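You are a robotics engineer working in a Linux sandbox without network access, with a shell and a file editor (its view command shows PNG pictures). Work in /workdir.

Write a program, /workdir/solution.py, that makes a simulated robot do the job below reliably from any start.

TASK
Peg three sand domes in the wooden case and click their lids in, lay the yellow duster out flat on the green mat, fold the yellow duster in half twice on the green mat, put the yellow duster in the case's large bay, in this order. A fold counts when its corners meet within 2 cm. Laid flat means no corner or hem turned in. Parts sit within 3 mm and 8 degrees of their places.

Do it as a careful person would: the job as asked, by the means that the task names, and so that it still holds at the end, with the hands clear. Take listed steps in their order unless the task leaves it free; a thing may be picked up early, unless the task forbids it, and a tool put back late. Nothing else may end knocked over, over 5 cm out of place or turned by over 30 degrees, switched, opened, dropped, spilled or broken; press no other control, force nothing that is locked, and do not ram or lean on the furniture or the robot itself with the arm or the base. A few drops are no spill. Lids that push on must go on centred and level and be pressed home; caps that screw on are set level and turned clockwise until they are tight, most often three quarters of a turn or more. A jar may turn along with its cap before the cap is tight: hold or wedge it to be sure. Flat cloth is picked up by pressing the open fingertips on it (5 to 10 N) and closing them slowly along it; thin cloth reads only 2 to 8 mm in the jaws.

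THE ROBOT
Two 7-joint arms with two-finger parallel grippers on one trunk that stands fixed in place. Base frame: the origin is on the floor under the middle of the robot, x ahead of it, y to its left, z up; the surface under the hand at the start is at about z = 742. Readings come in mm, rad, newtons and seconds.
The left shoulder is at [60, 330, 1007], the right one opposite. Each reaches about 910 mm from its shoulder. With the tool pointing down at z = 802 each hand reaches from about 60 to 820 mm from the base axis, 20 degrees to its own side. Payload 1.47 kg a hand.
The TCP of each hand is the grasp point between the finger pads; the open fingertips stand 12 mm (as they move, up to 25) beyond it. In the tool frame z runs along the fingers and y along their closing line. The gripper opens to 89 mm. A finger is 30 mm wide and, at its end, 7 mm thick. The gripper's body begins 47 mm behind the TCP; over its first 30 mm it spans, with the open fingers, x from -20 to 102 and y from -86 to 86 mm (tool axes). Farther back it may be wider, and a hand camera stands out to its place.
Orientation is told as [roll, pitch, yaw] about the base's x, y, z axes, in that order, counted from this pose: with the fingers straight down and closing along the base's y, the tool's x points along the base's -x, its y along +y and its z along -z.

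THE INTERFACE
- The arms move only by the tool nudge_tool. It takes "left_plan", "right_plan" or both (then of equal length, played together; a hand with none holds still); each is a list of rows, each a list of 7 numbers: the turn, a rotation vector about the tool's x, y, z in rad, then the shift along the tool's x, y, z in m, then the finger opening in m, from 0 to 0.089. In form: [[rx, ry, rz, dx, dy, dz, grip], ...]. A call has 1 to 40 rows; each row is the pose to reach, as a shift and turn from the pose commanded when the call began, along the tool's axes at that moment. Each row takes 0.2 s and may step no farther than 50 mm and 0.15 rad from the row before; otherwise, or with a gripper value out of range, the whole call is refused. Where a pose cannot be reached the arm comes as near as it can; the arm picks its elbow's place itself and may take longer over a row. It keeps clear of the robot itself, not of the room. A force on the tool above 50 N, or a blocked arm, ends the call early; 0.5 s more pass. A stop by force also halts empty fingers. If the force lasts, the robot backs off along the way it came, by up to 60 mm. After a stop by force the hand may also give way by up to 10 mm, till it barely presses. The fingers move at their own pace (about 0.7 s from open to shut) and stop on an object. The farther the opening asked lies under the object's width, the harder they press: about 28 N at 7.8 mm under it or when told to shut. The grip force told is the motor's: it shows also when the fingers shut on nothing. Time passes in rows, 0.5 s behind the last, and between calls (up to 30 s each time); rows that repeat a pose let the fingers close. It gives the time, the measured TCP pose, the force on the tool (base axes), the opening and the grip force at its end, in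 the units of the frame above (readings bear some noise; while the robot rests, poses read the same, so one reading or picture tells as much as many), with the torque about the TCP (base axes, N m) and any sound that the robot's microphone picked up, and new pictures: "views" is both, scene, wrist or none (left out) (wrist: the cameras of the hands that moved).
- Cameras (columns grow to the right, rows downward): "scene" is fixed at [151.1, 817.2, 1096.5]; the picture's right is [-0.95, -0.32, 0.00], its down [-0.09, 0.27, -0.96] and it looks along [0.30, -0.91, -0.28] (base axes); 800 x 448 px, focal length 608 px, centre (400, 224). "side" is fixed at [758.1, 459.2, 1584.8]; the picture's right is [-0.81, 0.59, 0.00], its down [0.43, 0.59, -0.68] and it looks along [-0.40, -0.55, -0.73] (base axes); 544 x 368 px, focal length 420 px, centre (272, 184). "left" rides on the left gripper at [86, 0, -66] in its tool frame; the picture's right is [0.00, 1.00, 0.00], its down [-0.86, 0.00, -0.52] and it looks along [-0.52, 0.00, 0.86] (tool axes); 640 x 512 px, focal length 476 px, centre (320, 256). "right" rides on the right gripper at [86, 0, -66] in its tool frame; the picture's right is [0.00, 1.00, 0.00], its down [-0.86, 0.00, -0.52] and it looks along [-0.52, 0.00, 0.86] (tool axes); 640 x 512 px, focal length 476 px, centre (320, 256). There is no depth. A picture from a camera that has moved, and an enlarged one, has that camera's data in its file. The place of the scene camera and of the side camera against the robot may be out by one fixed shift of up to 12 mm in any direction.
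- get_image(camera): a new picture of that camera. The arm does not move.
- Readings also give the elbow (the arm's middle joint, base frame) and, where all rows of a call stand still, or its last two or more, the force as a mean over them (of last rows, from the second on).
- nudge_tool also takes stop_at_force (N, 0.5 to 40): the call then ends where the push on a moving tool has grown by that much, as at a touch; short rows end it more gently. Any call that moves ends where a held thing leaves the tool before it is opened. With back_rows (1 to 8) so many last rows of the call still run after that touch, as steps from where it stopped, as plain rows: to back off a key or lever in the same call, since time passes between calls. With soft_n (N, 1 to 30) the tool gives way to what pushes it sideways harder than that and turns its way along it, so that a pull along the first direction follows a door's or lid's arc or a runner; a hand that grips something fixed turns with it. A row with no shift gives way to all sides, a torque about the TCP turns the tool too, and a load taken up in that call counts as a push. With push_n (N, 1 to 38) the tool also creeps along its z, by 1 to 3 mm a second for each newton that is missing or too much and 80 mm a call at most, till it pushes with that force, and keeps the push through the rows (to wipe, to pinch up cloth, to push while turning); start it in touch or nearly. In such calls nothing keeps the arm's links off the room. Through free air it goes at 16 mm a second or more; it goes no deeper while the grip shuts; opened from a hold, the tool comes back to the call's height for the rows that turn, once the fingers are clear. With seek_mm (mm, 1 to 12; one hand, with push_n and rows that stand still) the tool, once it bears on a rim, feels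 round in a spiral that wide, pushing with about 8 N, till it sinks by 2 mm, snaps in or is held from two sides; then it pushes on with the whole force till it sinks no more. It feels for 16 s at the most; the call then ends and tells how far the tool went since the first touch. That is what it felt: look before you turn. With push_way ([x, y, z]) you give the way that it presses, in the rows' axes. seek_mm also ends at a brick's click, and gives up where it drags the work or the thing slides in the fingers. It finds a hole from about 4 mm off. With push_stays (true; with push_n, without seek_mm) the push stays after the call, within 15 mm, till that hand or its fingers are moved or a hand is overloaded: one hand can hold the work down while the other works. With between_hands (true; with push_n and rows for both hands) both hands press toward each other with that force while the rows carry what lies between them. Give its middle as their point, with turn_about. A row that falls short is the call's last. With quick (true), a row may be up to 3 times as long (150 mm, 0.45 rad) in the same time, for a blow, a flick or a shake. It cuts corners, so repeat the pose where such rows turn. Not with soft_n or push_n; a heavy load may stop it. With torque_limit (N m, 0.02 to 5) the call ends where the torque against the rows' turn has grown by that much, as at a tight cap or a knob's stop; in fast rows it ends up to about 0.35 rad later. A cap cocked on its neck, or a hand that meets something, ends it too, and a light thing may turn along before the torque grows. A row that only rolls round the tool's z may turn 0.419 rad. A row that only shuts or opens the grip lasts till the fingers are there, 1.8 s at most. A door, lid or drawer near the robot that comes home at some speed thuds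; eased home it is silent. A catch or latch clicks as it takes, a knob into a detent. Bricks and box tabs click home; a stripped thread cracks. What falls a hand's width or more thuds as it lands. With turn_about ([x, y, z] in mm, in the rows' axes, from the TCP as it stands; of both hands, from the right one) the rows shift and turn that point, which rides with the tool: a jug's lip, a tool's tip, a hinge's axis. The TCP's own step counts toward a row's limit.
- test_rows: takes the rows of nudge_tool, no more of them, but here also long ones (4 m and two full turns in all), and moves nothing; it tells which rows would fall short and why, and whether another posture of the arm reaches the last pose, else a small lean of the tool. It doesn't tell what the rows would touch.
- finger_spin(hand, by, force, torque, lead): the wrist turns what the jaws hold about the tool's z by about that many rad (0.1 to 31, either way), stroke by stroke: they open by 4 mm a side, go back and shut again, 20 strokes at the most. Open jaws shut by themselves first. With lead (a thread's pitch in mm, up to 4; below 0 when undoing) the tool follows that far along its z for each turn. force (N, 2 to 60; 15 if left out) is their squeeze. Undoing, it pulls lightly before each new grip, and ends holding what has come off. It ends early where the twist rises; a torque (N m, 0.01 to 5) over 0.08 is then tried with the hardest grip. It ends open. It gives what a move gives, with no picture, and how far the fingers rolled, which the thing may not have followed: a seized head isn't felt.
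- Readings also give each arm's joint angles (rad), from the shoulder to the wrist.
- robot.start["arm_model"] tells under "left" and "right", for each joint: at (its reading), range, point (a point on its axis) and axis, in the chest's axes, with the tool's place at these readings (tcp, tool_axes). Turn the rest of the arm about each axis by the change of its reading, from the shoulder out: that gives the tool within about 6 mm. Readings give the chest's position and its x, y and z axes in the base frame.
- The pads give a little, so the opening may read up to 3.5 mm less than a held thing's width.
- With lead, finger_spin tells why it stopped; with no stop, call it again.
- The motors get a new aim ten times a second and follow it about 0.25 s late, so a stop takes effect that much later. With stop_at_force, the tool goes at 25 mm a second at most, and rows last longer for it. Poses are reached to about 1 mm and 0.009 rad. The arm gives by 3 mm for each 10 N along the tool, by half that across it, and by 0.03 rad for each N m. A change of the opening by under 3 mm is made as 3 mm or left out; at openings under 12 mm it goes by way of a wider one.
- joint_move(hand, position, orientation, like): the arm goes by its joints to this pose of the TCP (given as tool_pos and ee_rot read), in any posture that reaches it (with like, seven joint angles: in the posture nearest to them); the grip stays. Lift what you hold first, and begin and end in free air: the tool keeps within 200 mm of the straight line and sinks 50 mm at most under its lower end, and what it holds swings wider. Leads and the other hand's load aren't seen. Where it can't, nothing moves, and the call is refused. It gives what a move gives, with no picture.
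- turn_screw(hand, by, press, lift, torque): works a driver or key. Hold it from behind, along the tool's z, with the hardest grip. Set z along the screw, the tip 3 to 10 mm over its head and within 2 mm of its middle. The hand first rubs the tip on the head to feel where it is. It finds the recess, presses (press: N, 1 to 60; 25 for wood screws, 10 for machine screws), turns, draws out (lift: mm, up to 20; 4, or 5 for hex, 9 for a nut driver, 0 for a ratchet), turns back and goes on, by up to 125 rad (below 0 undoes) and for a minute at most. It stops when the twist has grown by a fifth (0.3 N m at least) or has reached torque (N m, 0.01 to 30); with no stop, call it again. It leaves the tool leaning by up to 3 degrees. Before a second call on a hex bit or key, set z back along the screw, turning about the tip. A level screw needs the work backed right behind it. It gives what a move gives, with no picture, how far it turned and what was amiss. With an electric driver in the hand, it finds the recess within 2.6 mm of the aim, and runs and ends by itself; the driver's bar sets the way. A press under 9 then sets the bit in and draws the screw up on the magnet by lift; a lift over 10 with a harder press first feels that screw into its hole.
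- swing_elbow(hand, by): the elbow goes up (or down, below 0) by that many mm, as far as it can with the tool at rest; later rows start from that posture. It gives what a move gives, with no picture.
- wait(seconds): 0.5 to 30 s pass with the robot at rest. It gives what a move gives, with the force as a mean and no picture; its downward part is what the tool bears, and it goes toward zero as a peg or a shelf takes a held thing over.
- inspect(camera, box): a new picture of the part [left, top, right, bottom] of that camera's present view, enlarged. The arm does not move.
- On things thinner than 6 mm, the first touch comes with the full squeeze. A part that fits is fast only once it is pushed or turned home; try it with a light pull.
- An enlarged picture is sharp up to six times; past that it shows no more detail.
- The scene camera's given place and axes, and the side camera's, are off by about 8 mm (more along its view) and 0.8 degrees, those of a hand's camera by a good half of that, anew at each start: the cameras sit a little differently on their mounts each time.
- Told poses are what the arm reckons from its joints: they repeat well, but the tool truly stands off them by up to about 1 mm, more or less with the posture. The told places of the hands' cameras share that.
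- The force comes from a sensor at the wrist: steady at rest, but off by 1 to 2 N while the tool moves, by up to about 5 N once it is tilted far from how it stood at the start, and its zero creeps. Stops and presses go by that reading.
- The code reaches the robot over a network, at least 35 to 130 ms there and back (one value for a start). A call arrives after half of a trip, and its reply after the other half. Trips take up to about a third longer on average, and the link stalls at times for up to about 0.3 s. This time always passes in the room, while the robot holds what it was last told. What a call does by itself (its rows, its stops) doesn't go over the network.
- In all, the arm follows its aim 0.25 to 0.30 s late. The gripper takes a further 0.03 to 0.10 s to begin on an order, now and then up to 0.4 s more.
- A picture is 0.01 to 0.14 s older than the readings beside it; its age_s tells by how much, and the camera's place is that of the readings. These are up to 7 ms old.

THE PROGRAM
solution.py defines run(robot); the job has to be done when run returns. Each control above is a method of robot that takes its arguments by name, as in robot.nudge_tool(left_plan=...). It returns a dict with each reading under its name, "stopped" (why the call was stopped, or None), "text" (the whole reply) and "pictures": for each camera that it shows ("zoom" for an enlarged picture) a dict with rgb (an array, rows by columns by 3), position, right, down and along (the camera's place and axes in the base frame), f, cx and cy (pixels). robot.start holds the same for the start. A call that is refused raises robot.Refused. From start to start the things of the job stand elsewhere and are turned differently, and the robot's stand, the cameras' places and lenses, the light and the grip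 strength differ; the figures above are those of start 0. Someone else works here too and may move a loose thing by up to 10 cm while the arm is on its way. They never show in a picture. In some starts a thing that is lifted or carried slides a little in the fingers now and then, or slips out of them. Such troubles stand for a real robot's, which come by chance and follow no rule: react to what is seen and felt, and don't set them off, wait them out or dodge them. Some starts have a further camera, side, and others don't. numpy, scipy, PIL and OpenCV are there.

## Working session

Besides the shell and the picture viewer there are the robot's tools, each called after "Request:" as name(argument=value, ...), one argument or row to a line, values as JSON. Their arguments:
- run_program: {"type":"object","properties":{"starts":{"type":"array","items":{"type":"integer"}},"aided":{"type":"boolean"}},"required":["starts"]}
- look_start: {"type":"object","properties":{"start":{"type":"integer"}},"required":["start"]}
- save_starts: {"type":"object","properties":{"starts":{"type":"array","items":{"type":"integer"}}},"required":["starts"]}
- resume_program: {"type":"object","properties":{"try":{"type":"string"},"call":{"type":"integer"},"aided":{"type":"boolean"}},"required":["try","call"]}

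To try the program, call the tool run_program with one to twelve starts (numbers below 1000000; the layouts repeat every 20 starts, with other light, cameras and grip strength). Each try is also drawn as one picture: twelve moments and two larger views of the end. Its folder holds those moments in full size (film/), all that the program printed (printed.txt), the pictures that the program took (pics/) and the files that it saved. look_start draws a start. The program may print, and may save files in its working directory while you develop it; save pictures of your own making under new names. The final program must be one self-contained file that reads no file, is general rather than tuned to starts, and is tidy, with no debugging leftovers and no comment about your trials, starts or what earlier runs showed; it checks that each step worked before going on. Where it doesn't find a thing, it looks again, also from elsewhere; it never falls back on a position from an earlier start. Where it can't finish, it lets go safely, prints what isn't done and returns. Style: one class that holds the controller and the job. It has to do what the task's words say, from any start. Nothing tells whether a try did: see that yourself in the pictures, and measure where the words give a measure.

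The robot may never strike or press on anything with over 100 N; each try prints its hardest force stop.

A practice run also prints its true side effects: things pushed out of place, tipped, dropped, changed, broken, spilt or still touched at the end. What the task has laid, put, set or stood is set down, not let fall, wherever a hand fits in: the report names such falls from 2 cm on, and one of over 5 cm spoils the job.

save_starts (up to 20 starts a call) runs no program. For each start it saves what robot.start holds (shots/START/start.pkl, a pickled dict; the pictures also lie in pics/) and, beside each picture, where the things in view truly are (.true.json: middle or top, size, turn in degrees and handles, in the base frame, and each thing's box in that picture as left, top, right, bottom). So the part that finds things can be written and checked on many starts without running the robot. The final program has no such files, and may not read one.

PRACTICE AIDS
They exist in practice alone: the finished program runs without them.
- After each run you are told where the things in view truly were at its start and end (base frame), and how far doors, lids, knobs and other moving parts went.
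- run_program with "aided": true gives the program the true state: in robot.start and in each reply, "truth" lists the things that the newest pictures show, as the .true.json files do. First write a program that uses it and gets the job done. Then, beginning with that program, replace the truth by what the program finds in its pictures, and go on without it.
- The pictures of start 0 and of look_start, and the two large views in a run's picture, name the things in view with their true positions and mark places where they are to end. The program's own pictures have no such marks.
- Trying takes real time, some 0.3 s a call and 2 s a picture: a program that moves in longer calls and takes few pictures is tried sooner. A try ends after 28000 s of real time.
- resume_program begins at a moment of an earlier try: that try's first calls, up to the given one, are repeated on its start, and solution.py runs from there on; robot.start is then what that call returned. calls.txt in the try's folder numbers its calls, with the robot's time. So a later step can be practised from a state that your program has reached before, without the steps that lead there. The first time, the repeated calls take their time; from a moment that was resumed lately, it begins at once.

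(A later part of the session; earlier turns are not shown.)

```bash
cd /workdir; cat src/a_solid.py src/b_motion.py src/c_vision.py
```

```text
def sphere_points(count):
    k = np.arange(count) + 0.5
    z = 1 - 2 * k / count
    return np.c_[np.sqrt(1 - z * z)[:, None] * heading(2.39996 * k).T, z]


def turned(kind, parts, rings, step, **handling):
    """A turned thing: convex parts as (radius, height) from its middle, its creases, and the spacing of the points
    that stand for its edges. For handling: its width in the jaws, their opening round it, how far below its middle
    the fingertips may go (best first), how far the hand may lean to put it in, and the height of its middle once
    it is in its place."""
    return SimpleNamespace(kind=kind, parts=[np.array(p, float) for p in parts], rings=rings, step=step, outlines={},
                           radius=max(r for p in parts for r, _ in p), foot=-parts[0][0][1], **handling)


LID = turned('lid', [[(5.6, -6.75), (5.6, -0.25)], [(7.3, -0.25), (7.3, 0.3)], [(6.1, 0.3), (6.1, 1.6), (5.7, 2.4), (4.2, 3.1)]],
             [(5.6, -6.75), (7.3, -0.25), (7.3, 0.3), (6.1, 0.3)], 0.8,
             width=14.4, opening=22, depths=(3.7,), slant=0.23, seat=CASE_FLOOR + 36.3)
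DOME = turned('dome', [[(22.6, -18), (22.4, -17), (20.5, -13.5)],
                       [(20.5, -13.5), (20.5, -3), (20.3, 1), (19.6, 5), (18.3, 9), (15.8, 13), (12.2, 16), (9, 18)]],
              [(8.3, 18), (6.35, 18)], 1.8, width=40.8, opening=52, depths=(9, 7, 5), slant=0.55, seat=CASE_FLOOR + 18)
PEG = turned('peg', [[(12.2, -7), (12.2, -0.6), (11.6, 0)]], [(11.6, 0)], 1.5)
AXES = sphere_points(360)
LID_HANDLE = 6.4


    def __init__(self, robot):
        self.robot = robot
        self.reply = robot.start
        model = self.reply['arm_model']
        self.shoulder = {h: np.add(self.reply['chest position'], model[h]['point'][0]) for h in HANDS}
        self.sense = {h: np.sign(model[h]['axis'][0][2]) for h in HANDS}
        self.links = {h: SimpleNamespace(**{k: np.array(v, float) for k, v in model[h].items()}) for h in HANDS}
        self.place, self.attitude, self.grip = {}, {}, {}
        for h in HANDS:
            self.sync(h, rewind=True)
            self.grip[h] = 0.0 if self.read(h, 'finger_force') > 3 else min(89.0, float(self.read(h, 'width')))
        self.wall = self.shoulder['right'][1] - 160
        self.mounts, self.lenses = {h: np.zeros(6) for h in HANDS}, {}
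        self.mat, self.near_x, self.left_y, self.case, self.board = None, None, None, None, None
        self.free, self.loose, self.mistaken, self.held = None, {}, [], None
        self.pegged, self.lidded = [None] * 3, [None] * 3
        self.snaps, self.board_pushes = 0, 0
        self.random = np.random.default_rng(0)
        self.truth, self.shots, self.t0, self.mode = robot.start.get('truth'), 0, time.time(), {}  #dbg

    # ------------------------------------------------------------------ the arms' geometry

    def read(self, hand, name):
        return np.array(self.reply[f'{hand}_{name}'], float)

    def easy_yaw(self, hand, place):
        """The yaw that leaves the last joint in the middle of its range."""
        return bearing(np.asarray(place)[:2] - self.shoulder[hand][:2]) - np.pi

    def arm(self, hand, places, attitudes):
        """Where the arm lies for an array of tool poses, with its elbow up."""
        shoulder, axes = self.shoulder[hand], axes_of(attitudes)
        z = axes[..., 2]
        hand_balls = places[:, None] + HAND_BALLS[:, :3] @ axes.transpose(0, 2, 1)
        flange = hand_balls[:, -1]
        offset = unit((flange - shoulder) * [1, 1, 0])
        for _ in range(3):
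            offset = unit(offset - z * (offset * z).sum(1, keepdims=True))
            wrist = flange - 76 * offset
            span, out = norm(wrist - shoulder), unit((wrist - shoulder) * [1, 1, 0])
            rise = np.arcsin((wrist - shoulder)[:, 2] / span) + np.arccos(
                np.clip((UPPER_ARM ** 2 + span ** 2 - FOREARM ** 2) / (2 * UPPER_ARM * span), -1, 1))
            elbow = shoulder + UPPER_ARM * (out * np.cos(rise)[:, None] + UP * np.sin(rise)[:, None])
            dip = np.arctan2((wrist - elbow)[:, 2], ((wrist - elbow) * out).sum(1)) - 0.222
            forearm = out * np.cos(dip)[:, None] + UP * np.sin(dip)[:, None]
            bend = np.arctan2((z * out).sum(1) * np.sin(dip) - z[:, 2] * np.cos(dip), (z * forearm).sum(1))
            offset = np.where(bend[:, None] > 0.15, forearm, out)
        offset = unit(flange - wrist)
        guess = bearing(places - shoulder) - np.pi - attitudes[:, 0]
        roll = guess + wrap(np.arctan2(-(offset * axes[..., 1]).sum(1), (offset * axes[..., 0]).sum(1)) - guess)
        links = [wrist, (2 * wrist + elbow) / 3, (wrist + 2 * elbow) / 3, elbow, (elbow + shoulder) / 2]
        return SimpleNamespace(axes=axes, balls=np.concatenate([hand_balls, np.stack(links, 1)], 1), wrist=wrist,
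                               elbow=elbow, out=out, span=span, bend=bend, roll=roll)

    def wall_shortfall(self, hand, arm):
        """By how much the arm comes too near the wall beside the table."""
        ahead = ((arm.elbow - self.shoulder[hand]) * arm.out).sum(1)
        swung = self.shoulder[hand][1] + 0.6 * np.minimum(ahead - 52, 0) + 52 * arm.out[:, 1]
        nearest = np.min([(arm.balls[:, :6, 1] - RADII[:6]).min(1) - 25, arm.wrist[:, 1] - 152,
                          np.minimum(arm.elbow[:, 1], swung) - 152], 0)
        return np.maximum(self.wall - nearest, 0)

    def misfit(self, hand, places, attitudes, nearest=190):
        """Zero for tool poses that the arm reaches clear of the room, with its wrist no nearer than that to its
        shoulder; else about the mm that it lacks."""
        arm = self.arm(hand, places, attitudes)
        edges = places[:, None] + HAND_EDGES @ arm.axes.transpose(0, 2, 1)
        lacks = [arm.span - 625, nearest - arm.span, 100 * (0.25 - arm.bend), 100 * (abs(arm.roll) - 2.8),
                 (self.ground(edges, 15) + 8 - edges[..., 2]).max(1),
                 (self.ground(arm.balls[:, 3:7], 40) + 8 + RADII[3:7] - arm.balls[:, 3:7, 2]).max(1)]
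        return np.maximum(lacks, 0).sum(0) + self.wall_shortfall(hand, arm)

    def ground(self, xy, margin):
        """The height of what stands at these places: the mat, the case's rim, its large bay or its domes."""
        if self.case is None:
            return np.full(xy.shape[:-1], TABLE)
        xy = local(xy, self.case)
        blocks = [((PEG_OFFSET, 0), np.array([21, 91]) + margin), ((BAY_OFFSET, 0), BAY_HALF - margin), (0, CASE_HALF + margin)]
        return np.select([(abs(xy - middle) < half).all(-1) for middle, half in blocks], [792.0, CASE_FLOOR, CASE_TOP], TABLE)

    def best_pose(self, hand, tip, yaw, lean=(0, 0), leans=LEANS, flat=True):
        """The pose that fits and leans most nearly as asked, with the fingertips (flat: their lowest edge) at tip."""
        for options in (np.array([lean], float), leans):
            attitudes = np.c_[np.full(len(options), yaw), options]
            axes = axes_of(attitudes)
            places = tip - axes @ FINGERTIP + flat * UP * (15 * abs(axes[:, 2, :1]) + 5 * abs(axes[:, 2, 1:2]))
            lack = self.misfit(hand, places, attitudes)
            cost = norm(options - lean) + 0.1 * lack
            k = np.argmin(cost)
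            if lack[k] == 0:
                break
        return SimpleNamespace(place=places[k], attitude=attitudes[k], lack=lack[k], cost=cost[k])

    def arms_gap(self, left, right):
        a, b = (self.arm(h, p.place[None], p.attitude[None]).balls[0] for h, p in zip(HANDS, (left, right)))
        return (norm(a[:, None] - b) - RADII[:, None] - RADII).min()

    def chain(self, hand, joints):
        """The TCP, the tool's axes, the elbow and the Jacobian for an array of joint angles."""
        links = self.links[hand]
        turn, shift = np.tile(np.eye(3), (len(joints), 1, 1)), self.shoulder[hand] - links.point[0]
        points, axes = [], []
        for point, axis, change in zip(links.point, unit(links.axis), (joints - links.at).T):
            points.append(turn @ point + shift)
            axes.append(turn @ axis)
            turn = turn @ Rotation.from_rotvec(np.outer(change, axis)).as_matrix()
            shift = points[-1] - turn @ point
        tcp = turn @ links.tcp + shift
        jacobian = np.concatenate([np.cross(axes, tcp - points) / 1000, axes], 2).transpose(1, 2, 0)
        return tcp, turn @ links.tool_axes.T, points[3], jacobian

    def reach(self, hand, joints, place, axes):
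        """The joint angles and the elbow with which an arm reaches a pose nearby; like the arm, it changes them least."""
        for _ in range(2):
            tcp, tool, elbow, jacobian = self.chain(hand, joints)
            error = np.c_[(place - tcp) / 1000, Rotation.from_matrix(axes @ tool.transpose(0, 2, 1)).as_rotvec()]
            inverse = jacobian.transpose(0, 2, 1) @ np.linalg.inv(jacobian @ jacobian.transpose(0, 2, 1) + 1e-5 * np.eye(6))
            joints = joints + (inverse @ error[..., None])[..., 0]
        return joints, elbow

    def elbow_room(self, hand, joints, way):
        """How far each of these postures keeps the elbow off the wall and high up, and the joints off their limits
        and off the shoulder's dead point, while the hand follows the way."""
        room, (low, high) = np.full(len(joints), np.inf), self.links[hand].range.T
        for (a, u), (b, v) in zip([(self.place[hand], self.attitude[hand])] + way, way):
            for s in np.linspace(0, 1, 2 + int(norm(b - a) / 30 + norm(v - u) / 0.15))[1:]:
                joints, elbow = self.reach(hand, joints, a + s * (b - a), axes_of(u + s * (v - u)))
                room = np.min([room, elbow[:, 1] - self.wall - 140, elbow[:, 2] - TABLE - 220, abs(elbow[:, 1]) - 60,
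                               15 + 100 * np.minimum(joints - low, high - joints).min(1),
                               50 * np.hypot(joints[:, 1], np.cos(joints[:, 2]))], 0)
        return room

    # ------------------------------------------------------------------ motion

    def mind_elbow(self, hand, way):
        """Swivels an arm about its resting hand where the posture that it has leaves too little room on that way."""
        place, axes = self.place[hand], axes_of(self.attitude[hand])
        postures = [self.read(hand, 'joint angles')[None]]
        if self.elbow_room(hand, postures[0], way)[0] > 18:
            return
        for sign in (1, -1):
            onward = sign * np.eye(7)[0]
            for _ in range(12):
                free = np.linalg.svd(self.chain(hand, postures[-1])[3][0])[2][-1]
                onward = free * np.sign(free @ onward)
                postures.append(self.reach(hand, postures[-1] + 0.2 * onward, place, axes)[0])
            postures.reverse()
        postures = np.concatenate(postures)
        room = self.elbow_room(hand, postures, way)
        room = np.minimum(room[1:-1], (room[:-2] + room[2:]) / 2)
        steps = int(np.argmax(np.minimum(room, 35) - 0.7 * abs(np.arange(-11, 12)))) - 11
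        self.log('elbow', hand, steps, np.round(room[[11, 11 + steps]]))  #dbg
        for k in np.linspace(0, steps, 1 + (abs(steps) + 2) // 3)[1:]:
            self.move_joints(hand, place, axes, postures[12 + round(k)])
        if steps: self.log('   joints off', np.round(self.read(hand, 'joint angles') - postures[12 + steps], 2).tolist())  #dbg

    def sync(self, hand, rewind=False):
        """Takes the measured pose for the commanded one; with rewind, the yaw's whole turns come from the joints."""
        self.place[hand] = self.read(hand, 'tool_pos')
        if rewind:
            yaw = self.easy_yaw(hand, self.place[hand]) - self.sense[hand] * self.read(hand, 'joint angles')[6]
        else:
            yaw = self.attitude[hand][0]
        self.attitude[hand] = attitude_of(self.tool_axes(hand), yaw)

    def tool_axes(self, hand):
        return Rotation.from_euler('xyz', self.read(hand, 'ee_rot')).as_matrix() @ DOWN

    def fingertip(self, hand):
        return self.place[hand] + axes_of(self.attitude[hand]) @ FINGERTIP

    def play(self, ways, step=45.0, hold=0, **options):
        """Takes the hands through their waypoints (place, attitude, opening; None keeps a value) together."""
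        turn = 0.13
        if options.get('quick'):
            step, turn = 90.0, 0.33
        now = {h: (self.place[h], self.attitude[h], self.grip[h]) for h in ways}
        poses = {h: [] for h in ways}
        for points in zip(*ways.values()):
            goal = {h: [old if new is None else np.array(new, float) for old, new in zip(now[h], point)]
                    for h, point in zip(ways, points)}
            rows = max(1, *(int(np.ceil(max(norm(goal[h][0] - now[h][0]) / step,
                                            1.08 * norm(goal[h][1] - now[h][1]) / turn))) for h in ways))
            for h, s in itertools.product(ways, np.arange(1, rows + 1) / rows):
                poses[h].append((now[h][0] + s * (goal[h][0] - now[h][0]), now[h][1] + s * (goal[h][1] - now[h][1]),
                                 float(goal[h][2])))
            now = goal
        for h in ways:
            poses[h] += poses[h][-1:] * hold
        for first in range(0, max(map(len, poses.values())), 40):
            self.nudge({h: poses[h][first:first + 40] for h in ways}, options)
            if self.reply['stopped']:
                if 'stop_at_force' in options:
                    return
                raise Trouble(self.reply['stopped'])

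    def nudge(self, poses, options):
        plans = {}
        for h, rows in poses.items():
            back = axes_of(self.attitude[h]).T
            plans[h + '_plan'] = [[*map(float, Rotation.from_matrix(back @ axes_of(o)).as_rotvec()),
                                   *map(float, back @ (p - self.place[h]) / 1000), g / 1000] for p, o, g in rows]
        self.reply = self.robot.nudge_tool(**plans, **options)
        self.watch()  #dbg
        self.snaps += any(line.startswith('heard') and 'snap' in line for line in self.reply['text'].split('\n'))
        worst = 0
        for h, rows in poses.items():
            self.place[h], self.attitude[h], self.grip[h] = rows[-1]
            off = norm(self.place[h] - self.read(h, 'tool_pos'))
            turned = angle_between(axes_of(self.attitude[h]), self.tool_axes(h))
            felt = self.reply['stopped'] or 'push_n' in options
            if felt or off > 1.5 or turned > 0.02:
                if not felt and (off > 6 or turned > 0.03): self.log('short', h, round(off, 1), round(turned, 3), self.notes())  #dbg
                self.sync(h)
            else:
                self.place[h] = 0.65 * self.place[h] + 0.35 * self.read(h, 'tool_pos')
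            worst = max(worst, 0 if felt else off + 100 * turned)
        if worst > 30:
            raise Trouble('a hand fell short of its aim')

    def shift(self, hands, by, grip=None, **options):
        self.play({h: [(self.place[h] + by, None, grip)] for h in hands}, **options)

    def free_pose(self, hand, place, attitude):
        """The pose, or one near it that fits: leant about the fingertips, and moved off the wall if need be."""
        pose = self.best_pose(hand, place + axes_of(attitude) @ FINGERTIP, attitude[0], attitude[1:], flat=False)
        aside = self.wall_shortfall(hand, self.arm(hand, pose.place[None], pose.attitude[None]))[0]
        return pose.place + [aside, aside, 0], pose.attitude

    def travel(self, goals, height=0.0):
        """Brings hands to (place, attitude, opening) through free air, no lower than height on the way."""
        ways = {}
        for h, (place, attitude, grip) in goals.items():
            start, end = (at(p, max(p[2], height)) for p in (self.place[h], place))
            ways[h] = [(*self.free_pose(h, start + s * (end - start), self.attitude[h] + s * (attitude - self.attitude[h])),
                        grip if s else None) for s in np.linspace(0, 1, 5)] + [(place, attitude, grip)]
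        if all(place[2] >= height for place, _, _ in goals.values()):
            ways = {h: way[:-2] + way[-1:] for h, way in ways.items()}
        if all(self.place[h][2] >= height for h in goals):
            ways = {h: way[1:] for h, way in ways.items()}
        for h, way in ways.items():
            self.mind_elbow(h, [pose[:2] for pose in way])
        self.play(ways, quick=True, hold=1)

    def move_joints(self, hand, place, axes, like):
        self.reply = self.robot.joint_move(hand=hand, position=place.tolist(), like=[float(q) for q in like],
                                           orientation=Rotation.from_matrix(axes @ DOWN).as_euler('xyz').tolist())
        self.watch()  #dbg
        self.sync(hand, rewind=True)
        if self.reply['stopped']:
            raise Trouble(self.reply['stopped'])

    def posture(self, hand, place, attitude):
        """Goes to a pose by the joints, ending with the elbow up and the shoulder half turned."""
        arm = self.arm(hand, place[None], attitude[None])
        way, sense = bearing(arm.out[0]), self.sense[hand]
        first = 0.5 * way + 0.1 if hand == 'right' else way
        self.move_joints(hand, place, axes_of(attitude), [sense * first, 0, sense * (way - first), 2, 0, 1.2, sense * arm.roll[0]])

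    def tidy_arm(self, hand):
        """Brings an elbow that has strayed sideways or down back up."""
        place, attitude = self.place[hand], self.attitude[hand]
        strayed = norm(self.read(hand, 'elbow') - self.arm(hand, place[None], attitude[None]).elbow[0])
        if strayed > 90 or abs(self.read(hand, 'joint angles')[0]) > 1.4:
            self.posture(hand, place, attitude)

    def open_wide(self, hand):
        if self.read(hand, 'width') < 87:
            self.shift([hand], 0, grip=89, hold=2)

    def view_pose(self, hand, aim, distance, yaw, tilt=0.0):
        """The pose that fits and has the camera look at aim from that far, as nearly as it can from straight above
        (or tilted by so much, with the tool more upright)."""
        lean = (tilt - CAMERA_TILT) * heading(yaw)
        attitudes = np.c_[np.full(len(LEANS) + 1, yaw), np.r_[[lean], LEANS]]
        axes = axes_of(attitudes)
        places = aim - axes @ (CAMERA + distance * np.array([-np.sin(CAMERA_TILT), 0, np.cos(CAMERA_TILT)]))
        k = np.argmin(norm(attitudes[:, 1:] - lean) + 0.1 * self.misfit(hand, places, attitudes))
        return places[k], attitudes[k]

    # ------------------------------------------------------------------ pictures

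    def picture(self, hand, name=None, box=None):
        """A picture of a hand's camera, or an enlarged part of it, with the camera's true place."""
        if box is None:
            reply = self.robot.get_image(camera=hand)
            self.truth = reply.get('truth', self.truth)  #dbg
            told = reply['pictures'][hand]
        else:
            told = self.robot.inspect(camera=hand, box=box)['pictures']['zoom']
        pic = {k: np.array(told[k], float) for k in ('position', 'right', 'down', 'along', 'f')}
        pic.update(rgb=np.asarray(told['rgb']), cx=told['cx'] - 0.5, cy=told['cy'] - 0.5, hand=hand)
        if box is None:
            self.lenses[hand] = pic['f'], pic['cx'], pic['cy'], *pic['rgb'].shape[1::-1]
        pic = self.mounted(pic, self.mounts[hand])
        if name: self.keep(pic, name + '_' + hand)  #dbg
        return pic

    def zoom(self, hand, aim, half, name=None):
        """An enlarged picture of all that lies within half of aim."""
        f, cx, cy, width, height = self.lenses[hand]
        x, y, z = (aim - self.read(hand, 'tool_pos')) @ self.tool_axes(hand) - CAMERA
        down, along = -x * np.cos(CAMERA_TILT) - z * np.sin(CAMERA_TILT), z * np.cos(CAMERA_TILT) - x * np.sin(CAMERA_TILT)
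        size = np.minimum(np.array([1.25, 1]) * half * f / along, [width / 2, height / 2])
        middle = np.clip([cx + f * y / along, cy + f * down / along], size, [width, height] - size)
        return self.picture(hand, name, [int(v) for v in (*(middle - size), *(middle + size))])

    @staticmethod
    def mounted(pic, error):
        """The picture with its camera shifted (mm) and turned (mrad) along the camera's own axes."""
        axes = np.stack([pic['right'], pic['down'], pic['along']], 1)
        right, down, along = (axes @ Rotation.from_rotvec(error[3:] / 1000).as_matrix()).T
        return dict(pic, position=pic['position'] + axes @ error[:3], right=right, down=down, along=along)

    @staticmethod
    def tints(pic, blur=1.0):
        """How much redder and bluer than the mat each pixel is, and its log brightness against the mat's."""
        log = np.log(cv2.GaussianBlur(pic['rgb'].astype(np.float32), (0, 0), blur) + 3)
        red, blue = log[..., 0] - log[..., 1], log[..., 2] - log[..., 1]
        lit = log[..., 1] > np.log(35)
        mat = lit & (red < np.percentile(red[lit], 4) + 0.12)
        return red - np.median(red[mat]), blue - np.median(blue[mat]), log[..., 1] - np.median(log[..., 1][mat])

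    def duster_mask(self, pic):
        red, blue, _ = self.tints(pic)
        yellow = ((blue < -0.33) & (red > 0.25) & (red < 0.62 - 0.08 * blue)).astype(np.uint8)
        count, labels = cv2.connectedComponents(cv2.morphologyEx(yellow, cv2.MORPH_OPEN, np.ones((6, 6), np.uint8)))
        deep = np.bincount(labels[(blue < -0.65) & (labels > 0)], minlength=count)
        if deep.max() < 300:
            return None
        mask = (labels == deep.argmax()).astype(np.uint8)
        rim = yellow | ((blue < -0.08) & (red > 0.42) & (red < 0.6))
        for _ in range(7):
            mask = cv2.dilate(mask, np.ones((3, 3), np.uint8)) & rim
        return cv2.morphologyEx(mask, cv2.MORPH_CLOSE, np.ones((3, 3), np.uint8))

    def duster_shape(self, pic, z=TABLE + 2):
        """The duster's outline seen from above, in steps of 2 mm anticlockwise, with its tips."""
        mask = self.duster_mask(pic)
        if mask is None:
            return None
        pixels = max(cv2.findContours(mask, cv2.RETR_EXTERNAL, cv2.CHAIN_APPROX_NONE)[0], key=cv2.contourArea)[:, 0]
        points = on_plane(pic, pixels, z)[:, :2]
        points = sum(np.roll(points, k, 0) for k in (-1, 0, 1)) / 3
        area = cv2.contourArea(points.astype(np.float32), True)
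        ring = np.r_[points, points[:1]][::1 if area > 0 else -1]
        run = np.r_[0, np.cumsum(norm(np.diff(ring, axis=0)))]
        line = np.stack([np.interp(np.arange(0, run[-1] - 1, 2.0), run, ring[:, k]) for k in (0, 1)], 1)
        cut = ~self.in_view(pic, pixels)
        return SimpleNamespace(line=line, area=abs(area), centre=line.mean(0), tips=self.tips(line),
                               cut=points[cut].mean(0) if cut.sum() > 3 else None)

    @staticmethod
    def in_view(pic, pixels):
        """Which pixels of a hand camera lie clear of the picture's border and of the open fingers."""
        height, width = pic['rgb'].shape[:2]
        u, v = pixels[..., 0], pixels[..., 1]
        x, y = abs(u - pic['cx']) / pic['f'], (v - pic['cy']) / pic['f']
        return (u > 1) & (v > 1) & (u < width - 2) & (v < height - 2) & ~((y > 0.225) & (x > np.maximum(0.46 - 0.35 * (y - 0.225), 0.39)))

    @staticmethod
    def tips(line):
        """The outline's sharp bends, each with its two straight edges and how well it passes for a real corner."""
        count = len(line)
        before, after = np.roll(line, 14, 0) - line, np.roll(line, -14, 0) - line
        angles = np.arctan2(cross(after, before), (before * after).sum(1)) % (2 * np.pi)
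        least = np.min([np.roll(angles, k) for k in range(-8, 9)], 0)
        found = []
        for i in np.flatnonzero((angles < 2.4) & (angles <= least)):
            edges = []
            for way in (1, -1):
                points = line[(i + way * np.arange(3, min(170, count // 2))) % count]
                n = 8
                while n < len(points) and abs(cross(points[:n] - points[0], unit(points[n] - points[0]))).max() < 2.5 + 0.02 * n:
                    n += 1
                near = points[:max(8, min(n - 4, 35))]
                along = np.linalg.svd(near - near.mean(0))[2][0]
                edges.append(SimpleNamespace(through=near.mean(0), length=2.0 * n + 4, points=points,
                                             along=along * np.sign(along @ (near[-1] - near[0]))))
            a, b = edges
            angle = np.arctan2(cross(a.along, b.along), a.along @ b.along) % (2 * np.pi)
            corner = line[i]
            if abs(angle - np.pi / 2) < 0.7:
                corner = a.through + a.along * cross(b.through - a.through, b.along) / cross(a.along, b.along)
            blunt = norm(line - corner).min()
            real = (np.exp(-((angle - np.pi / 2) / 0.22) ** 2 - (max(blunt - 3, 0) / 4) ** 2)
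                    * min(1, min(a.length, b.length) / 60))
            found.append(SimpleNamespace(index=i, point=line[i], corner=corner, angle=angles[i], edges=edges, real=real,
                                         blunt=blunt, inward=unit(unit(before[i]) + unit(after[i]))))
        return found

    def square_of(self, shape):
        """The four-sided figure that the outline follows: its corners, and how far the outline leaves it."""
        corners = cv2.boxPoints(cv2.minAreaRect(shape.line.astype(np.float32))).astype(float)
        corners = corners[::1 if cross(corners[1] - corners[0], corners[2] - corners[1]) > 0 else -1]
        for _ in range(2):
            along = unit(np.roll(corners, -1, 0) - corners)
            inside = cross(along, shape.line[:, None] - corners)
            sides = []
            for k in range(4):
                points = shape.line[abs(inside).argmin(1) == k]
                if len(points) < 20:
                    return None
                x = cv2.fitLine(points.astype(np.float32), cv2.DIST_HUBER, 0, 0.01, 0.01)[:, 0].astype(float)
                sides.append((x[2:], x[:2]))
            if any(abs(cross(sides[k - 1][1], sides[k][1])) < 0.5 for k in range(4)):
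                return None
            corners = np.array([p + u * cross(q - p, v) / cross(u, v) for (p, u), (q, v) in zip(sides, np.roll(sides, 1, 0))])
        inside = cross(unit(np.roll(corners, -1, 0) - corners), shape.line[:, None] - corners)
        return SimpleNamespace(line=shape.line, corners=corners, centre=corners.mean(0), sides=norm(np.roll(corners, -1, 0) - corners),
                               wavy=abs(inside).min(1).max(), blunt=norm(shape.line[:, None] - corners).min(0),
                               skew=abs(norm(corners[0] - corners[2]) - norm(corners[1] - corners[3])))
```

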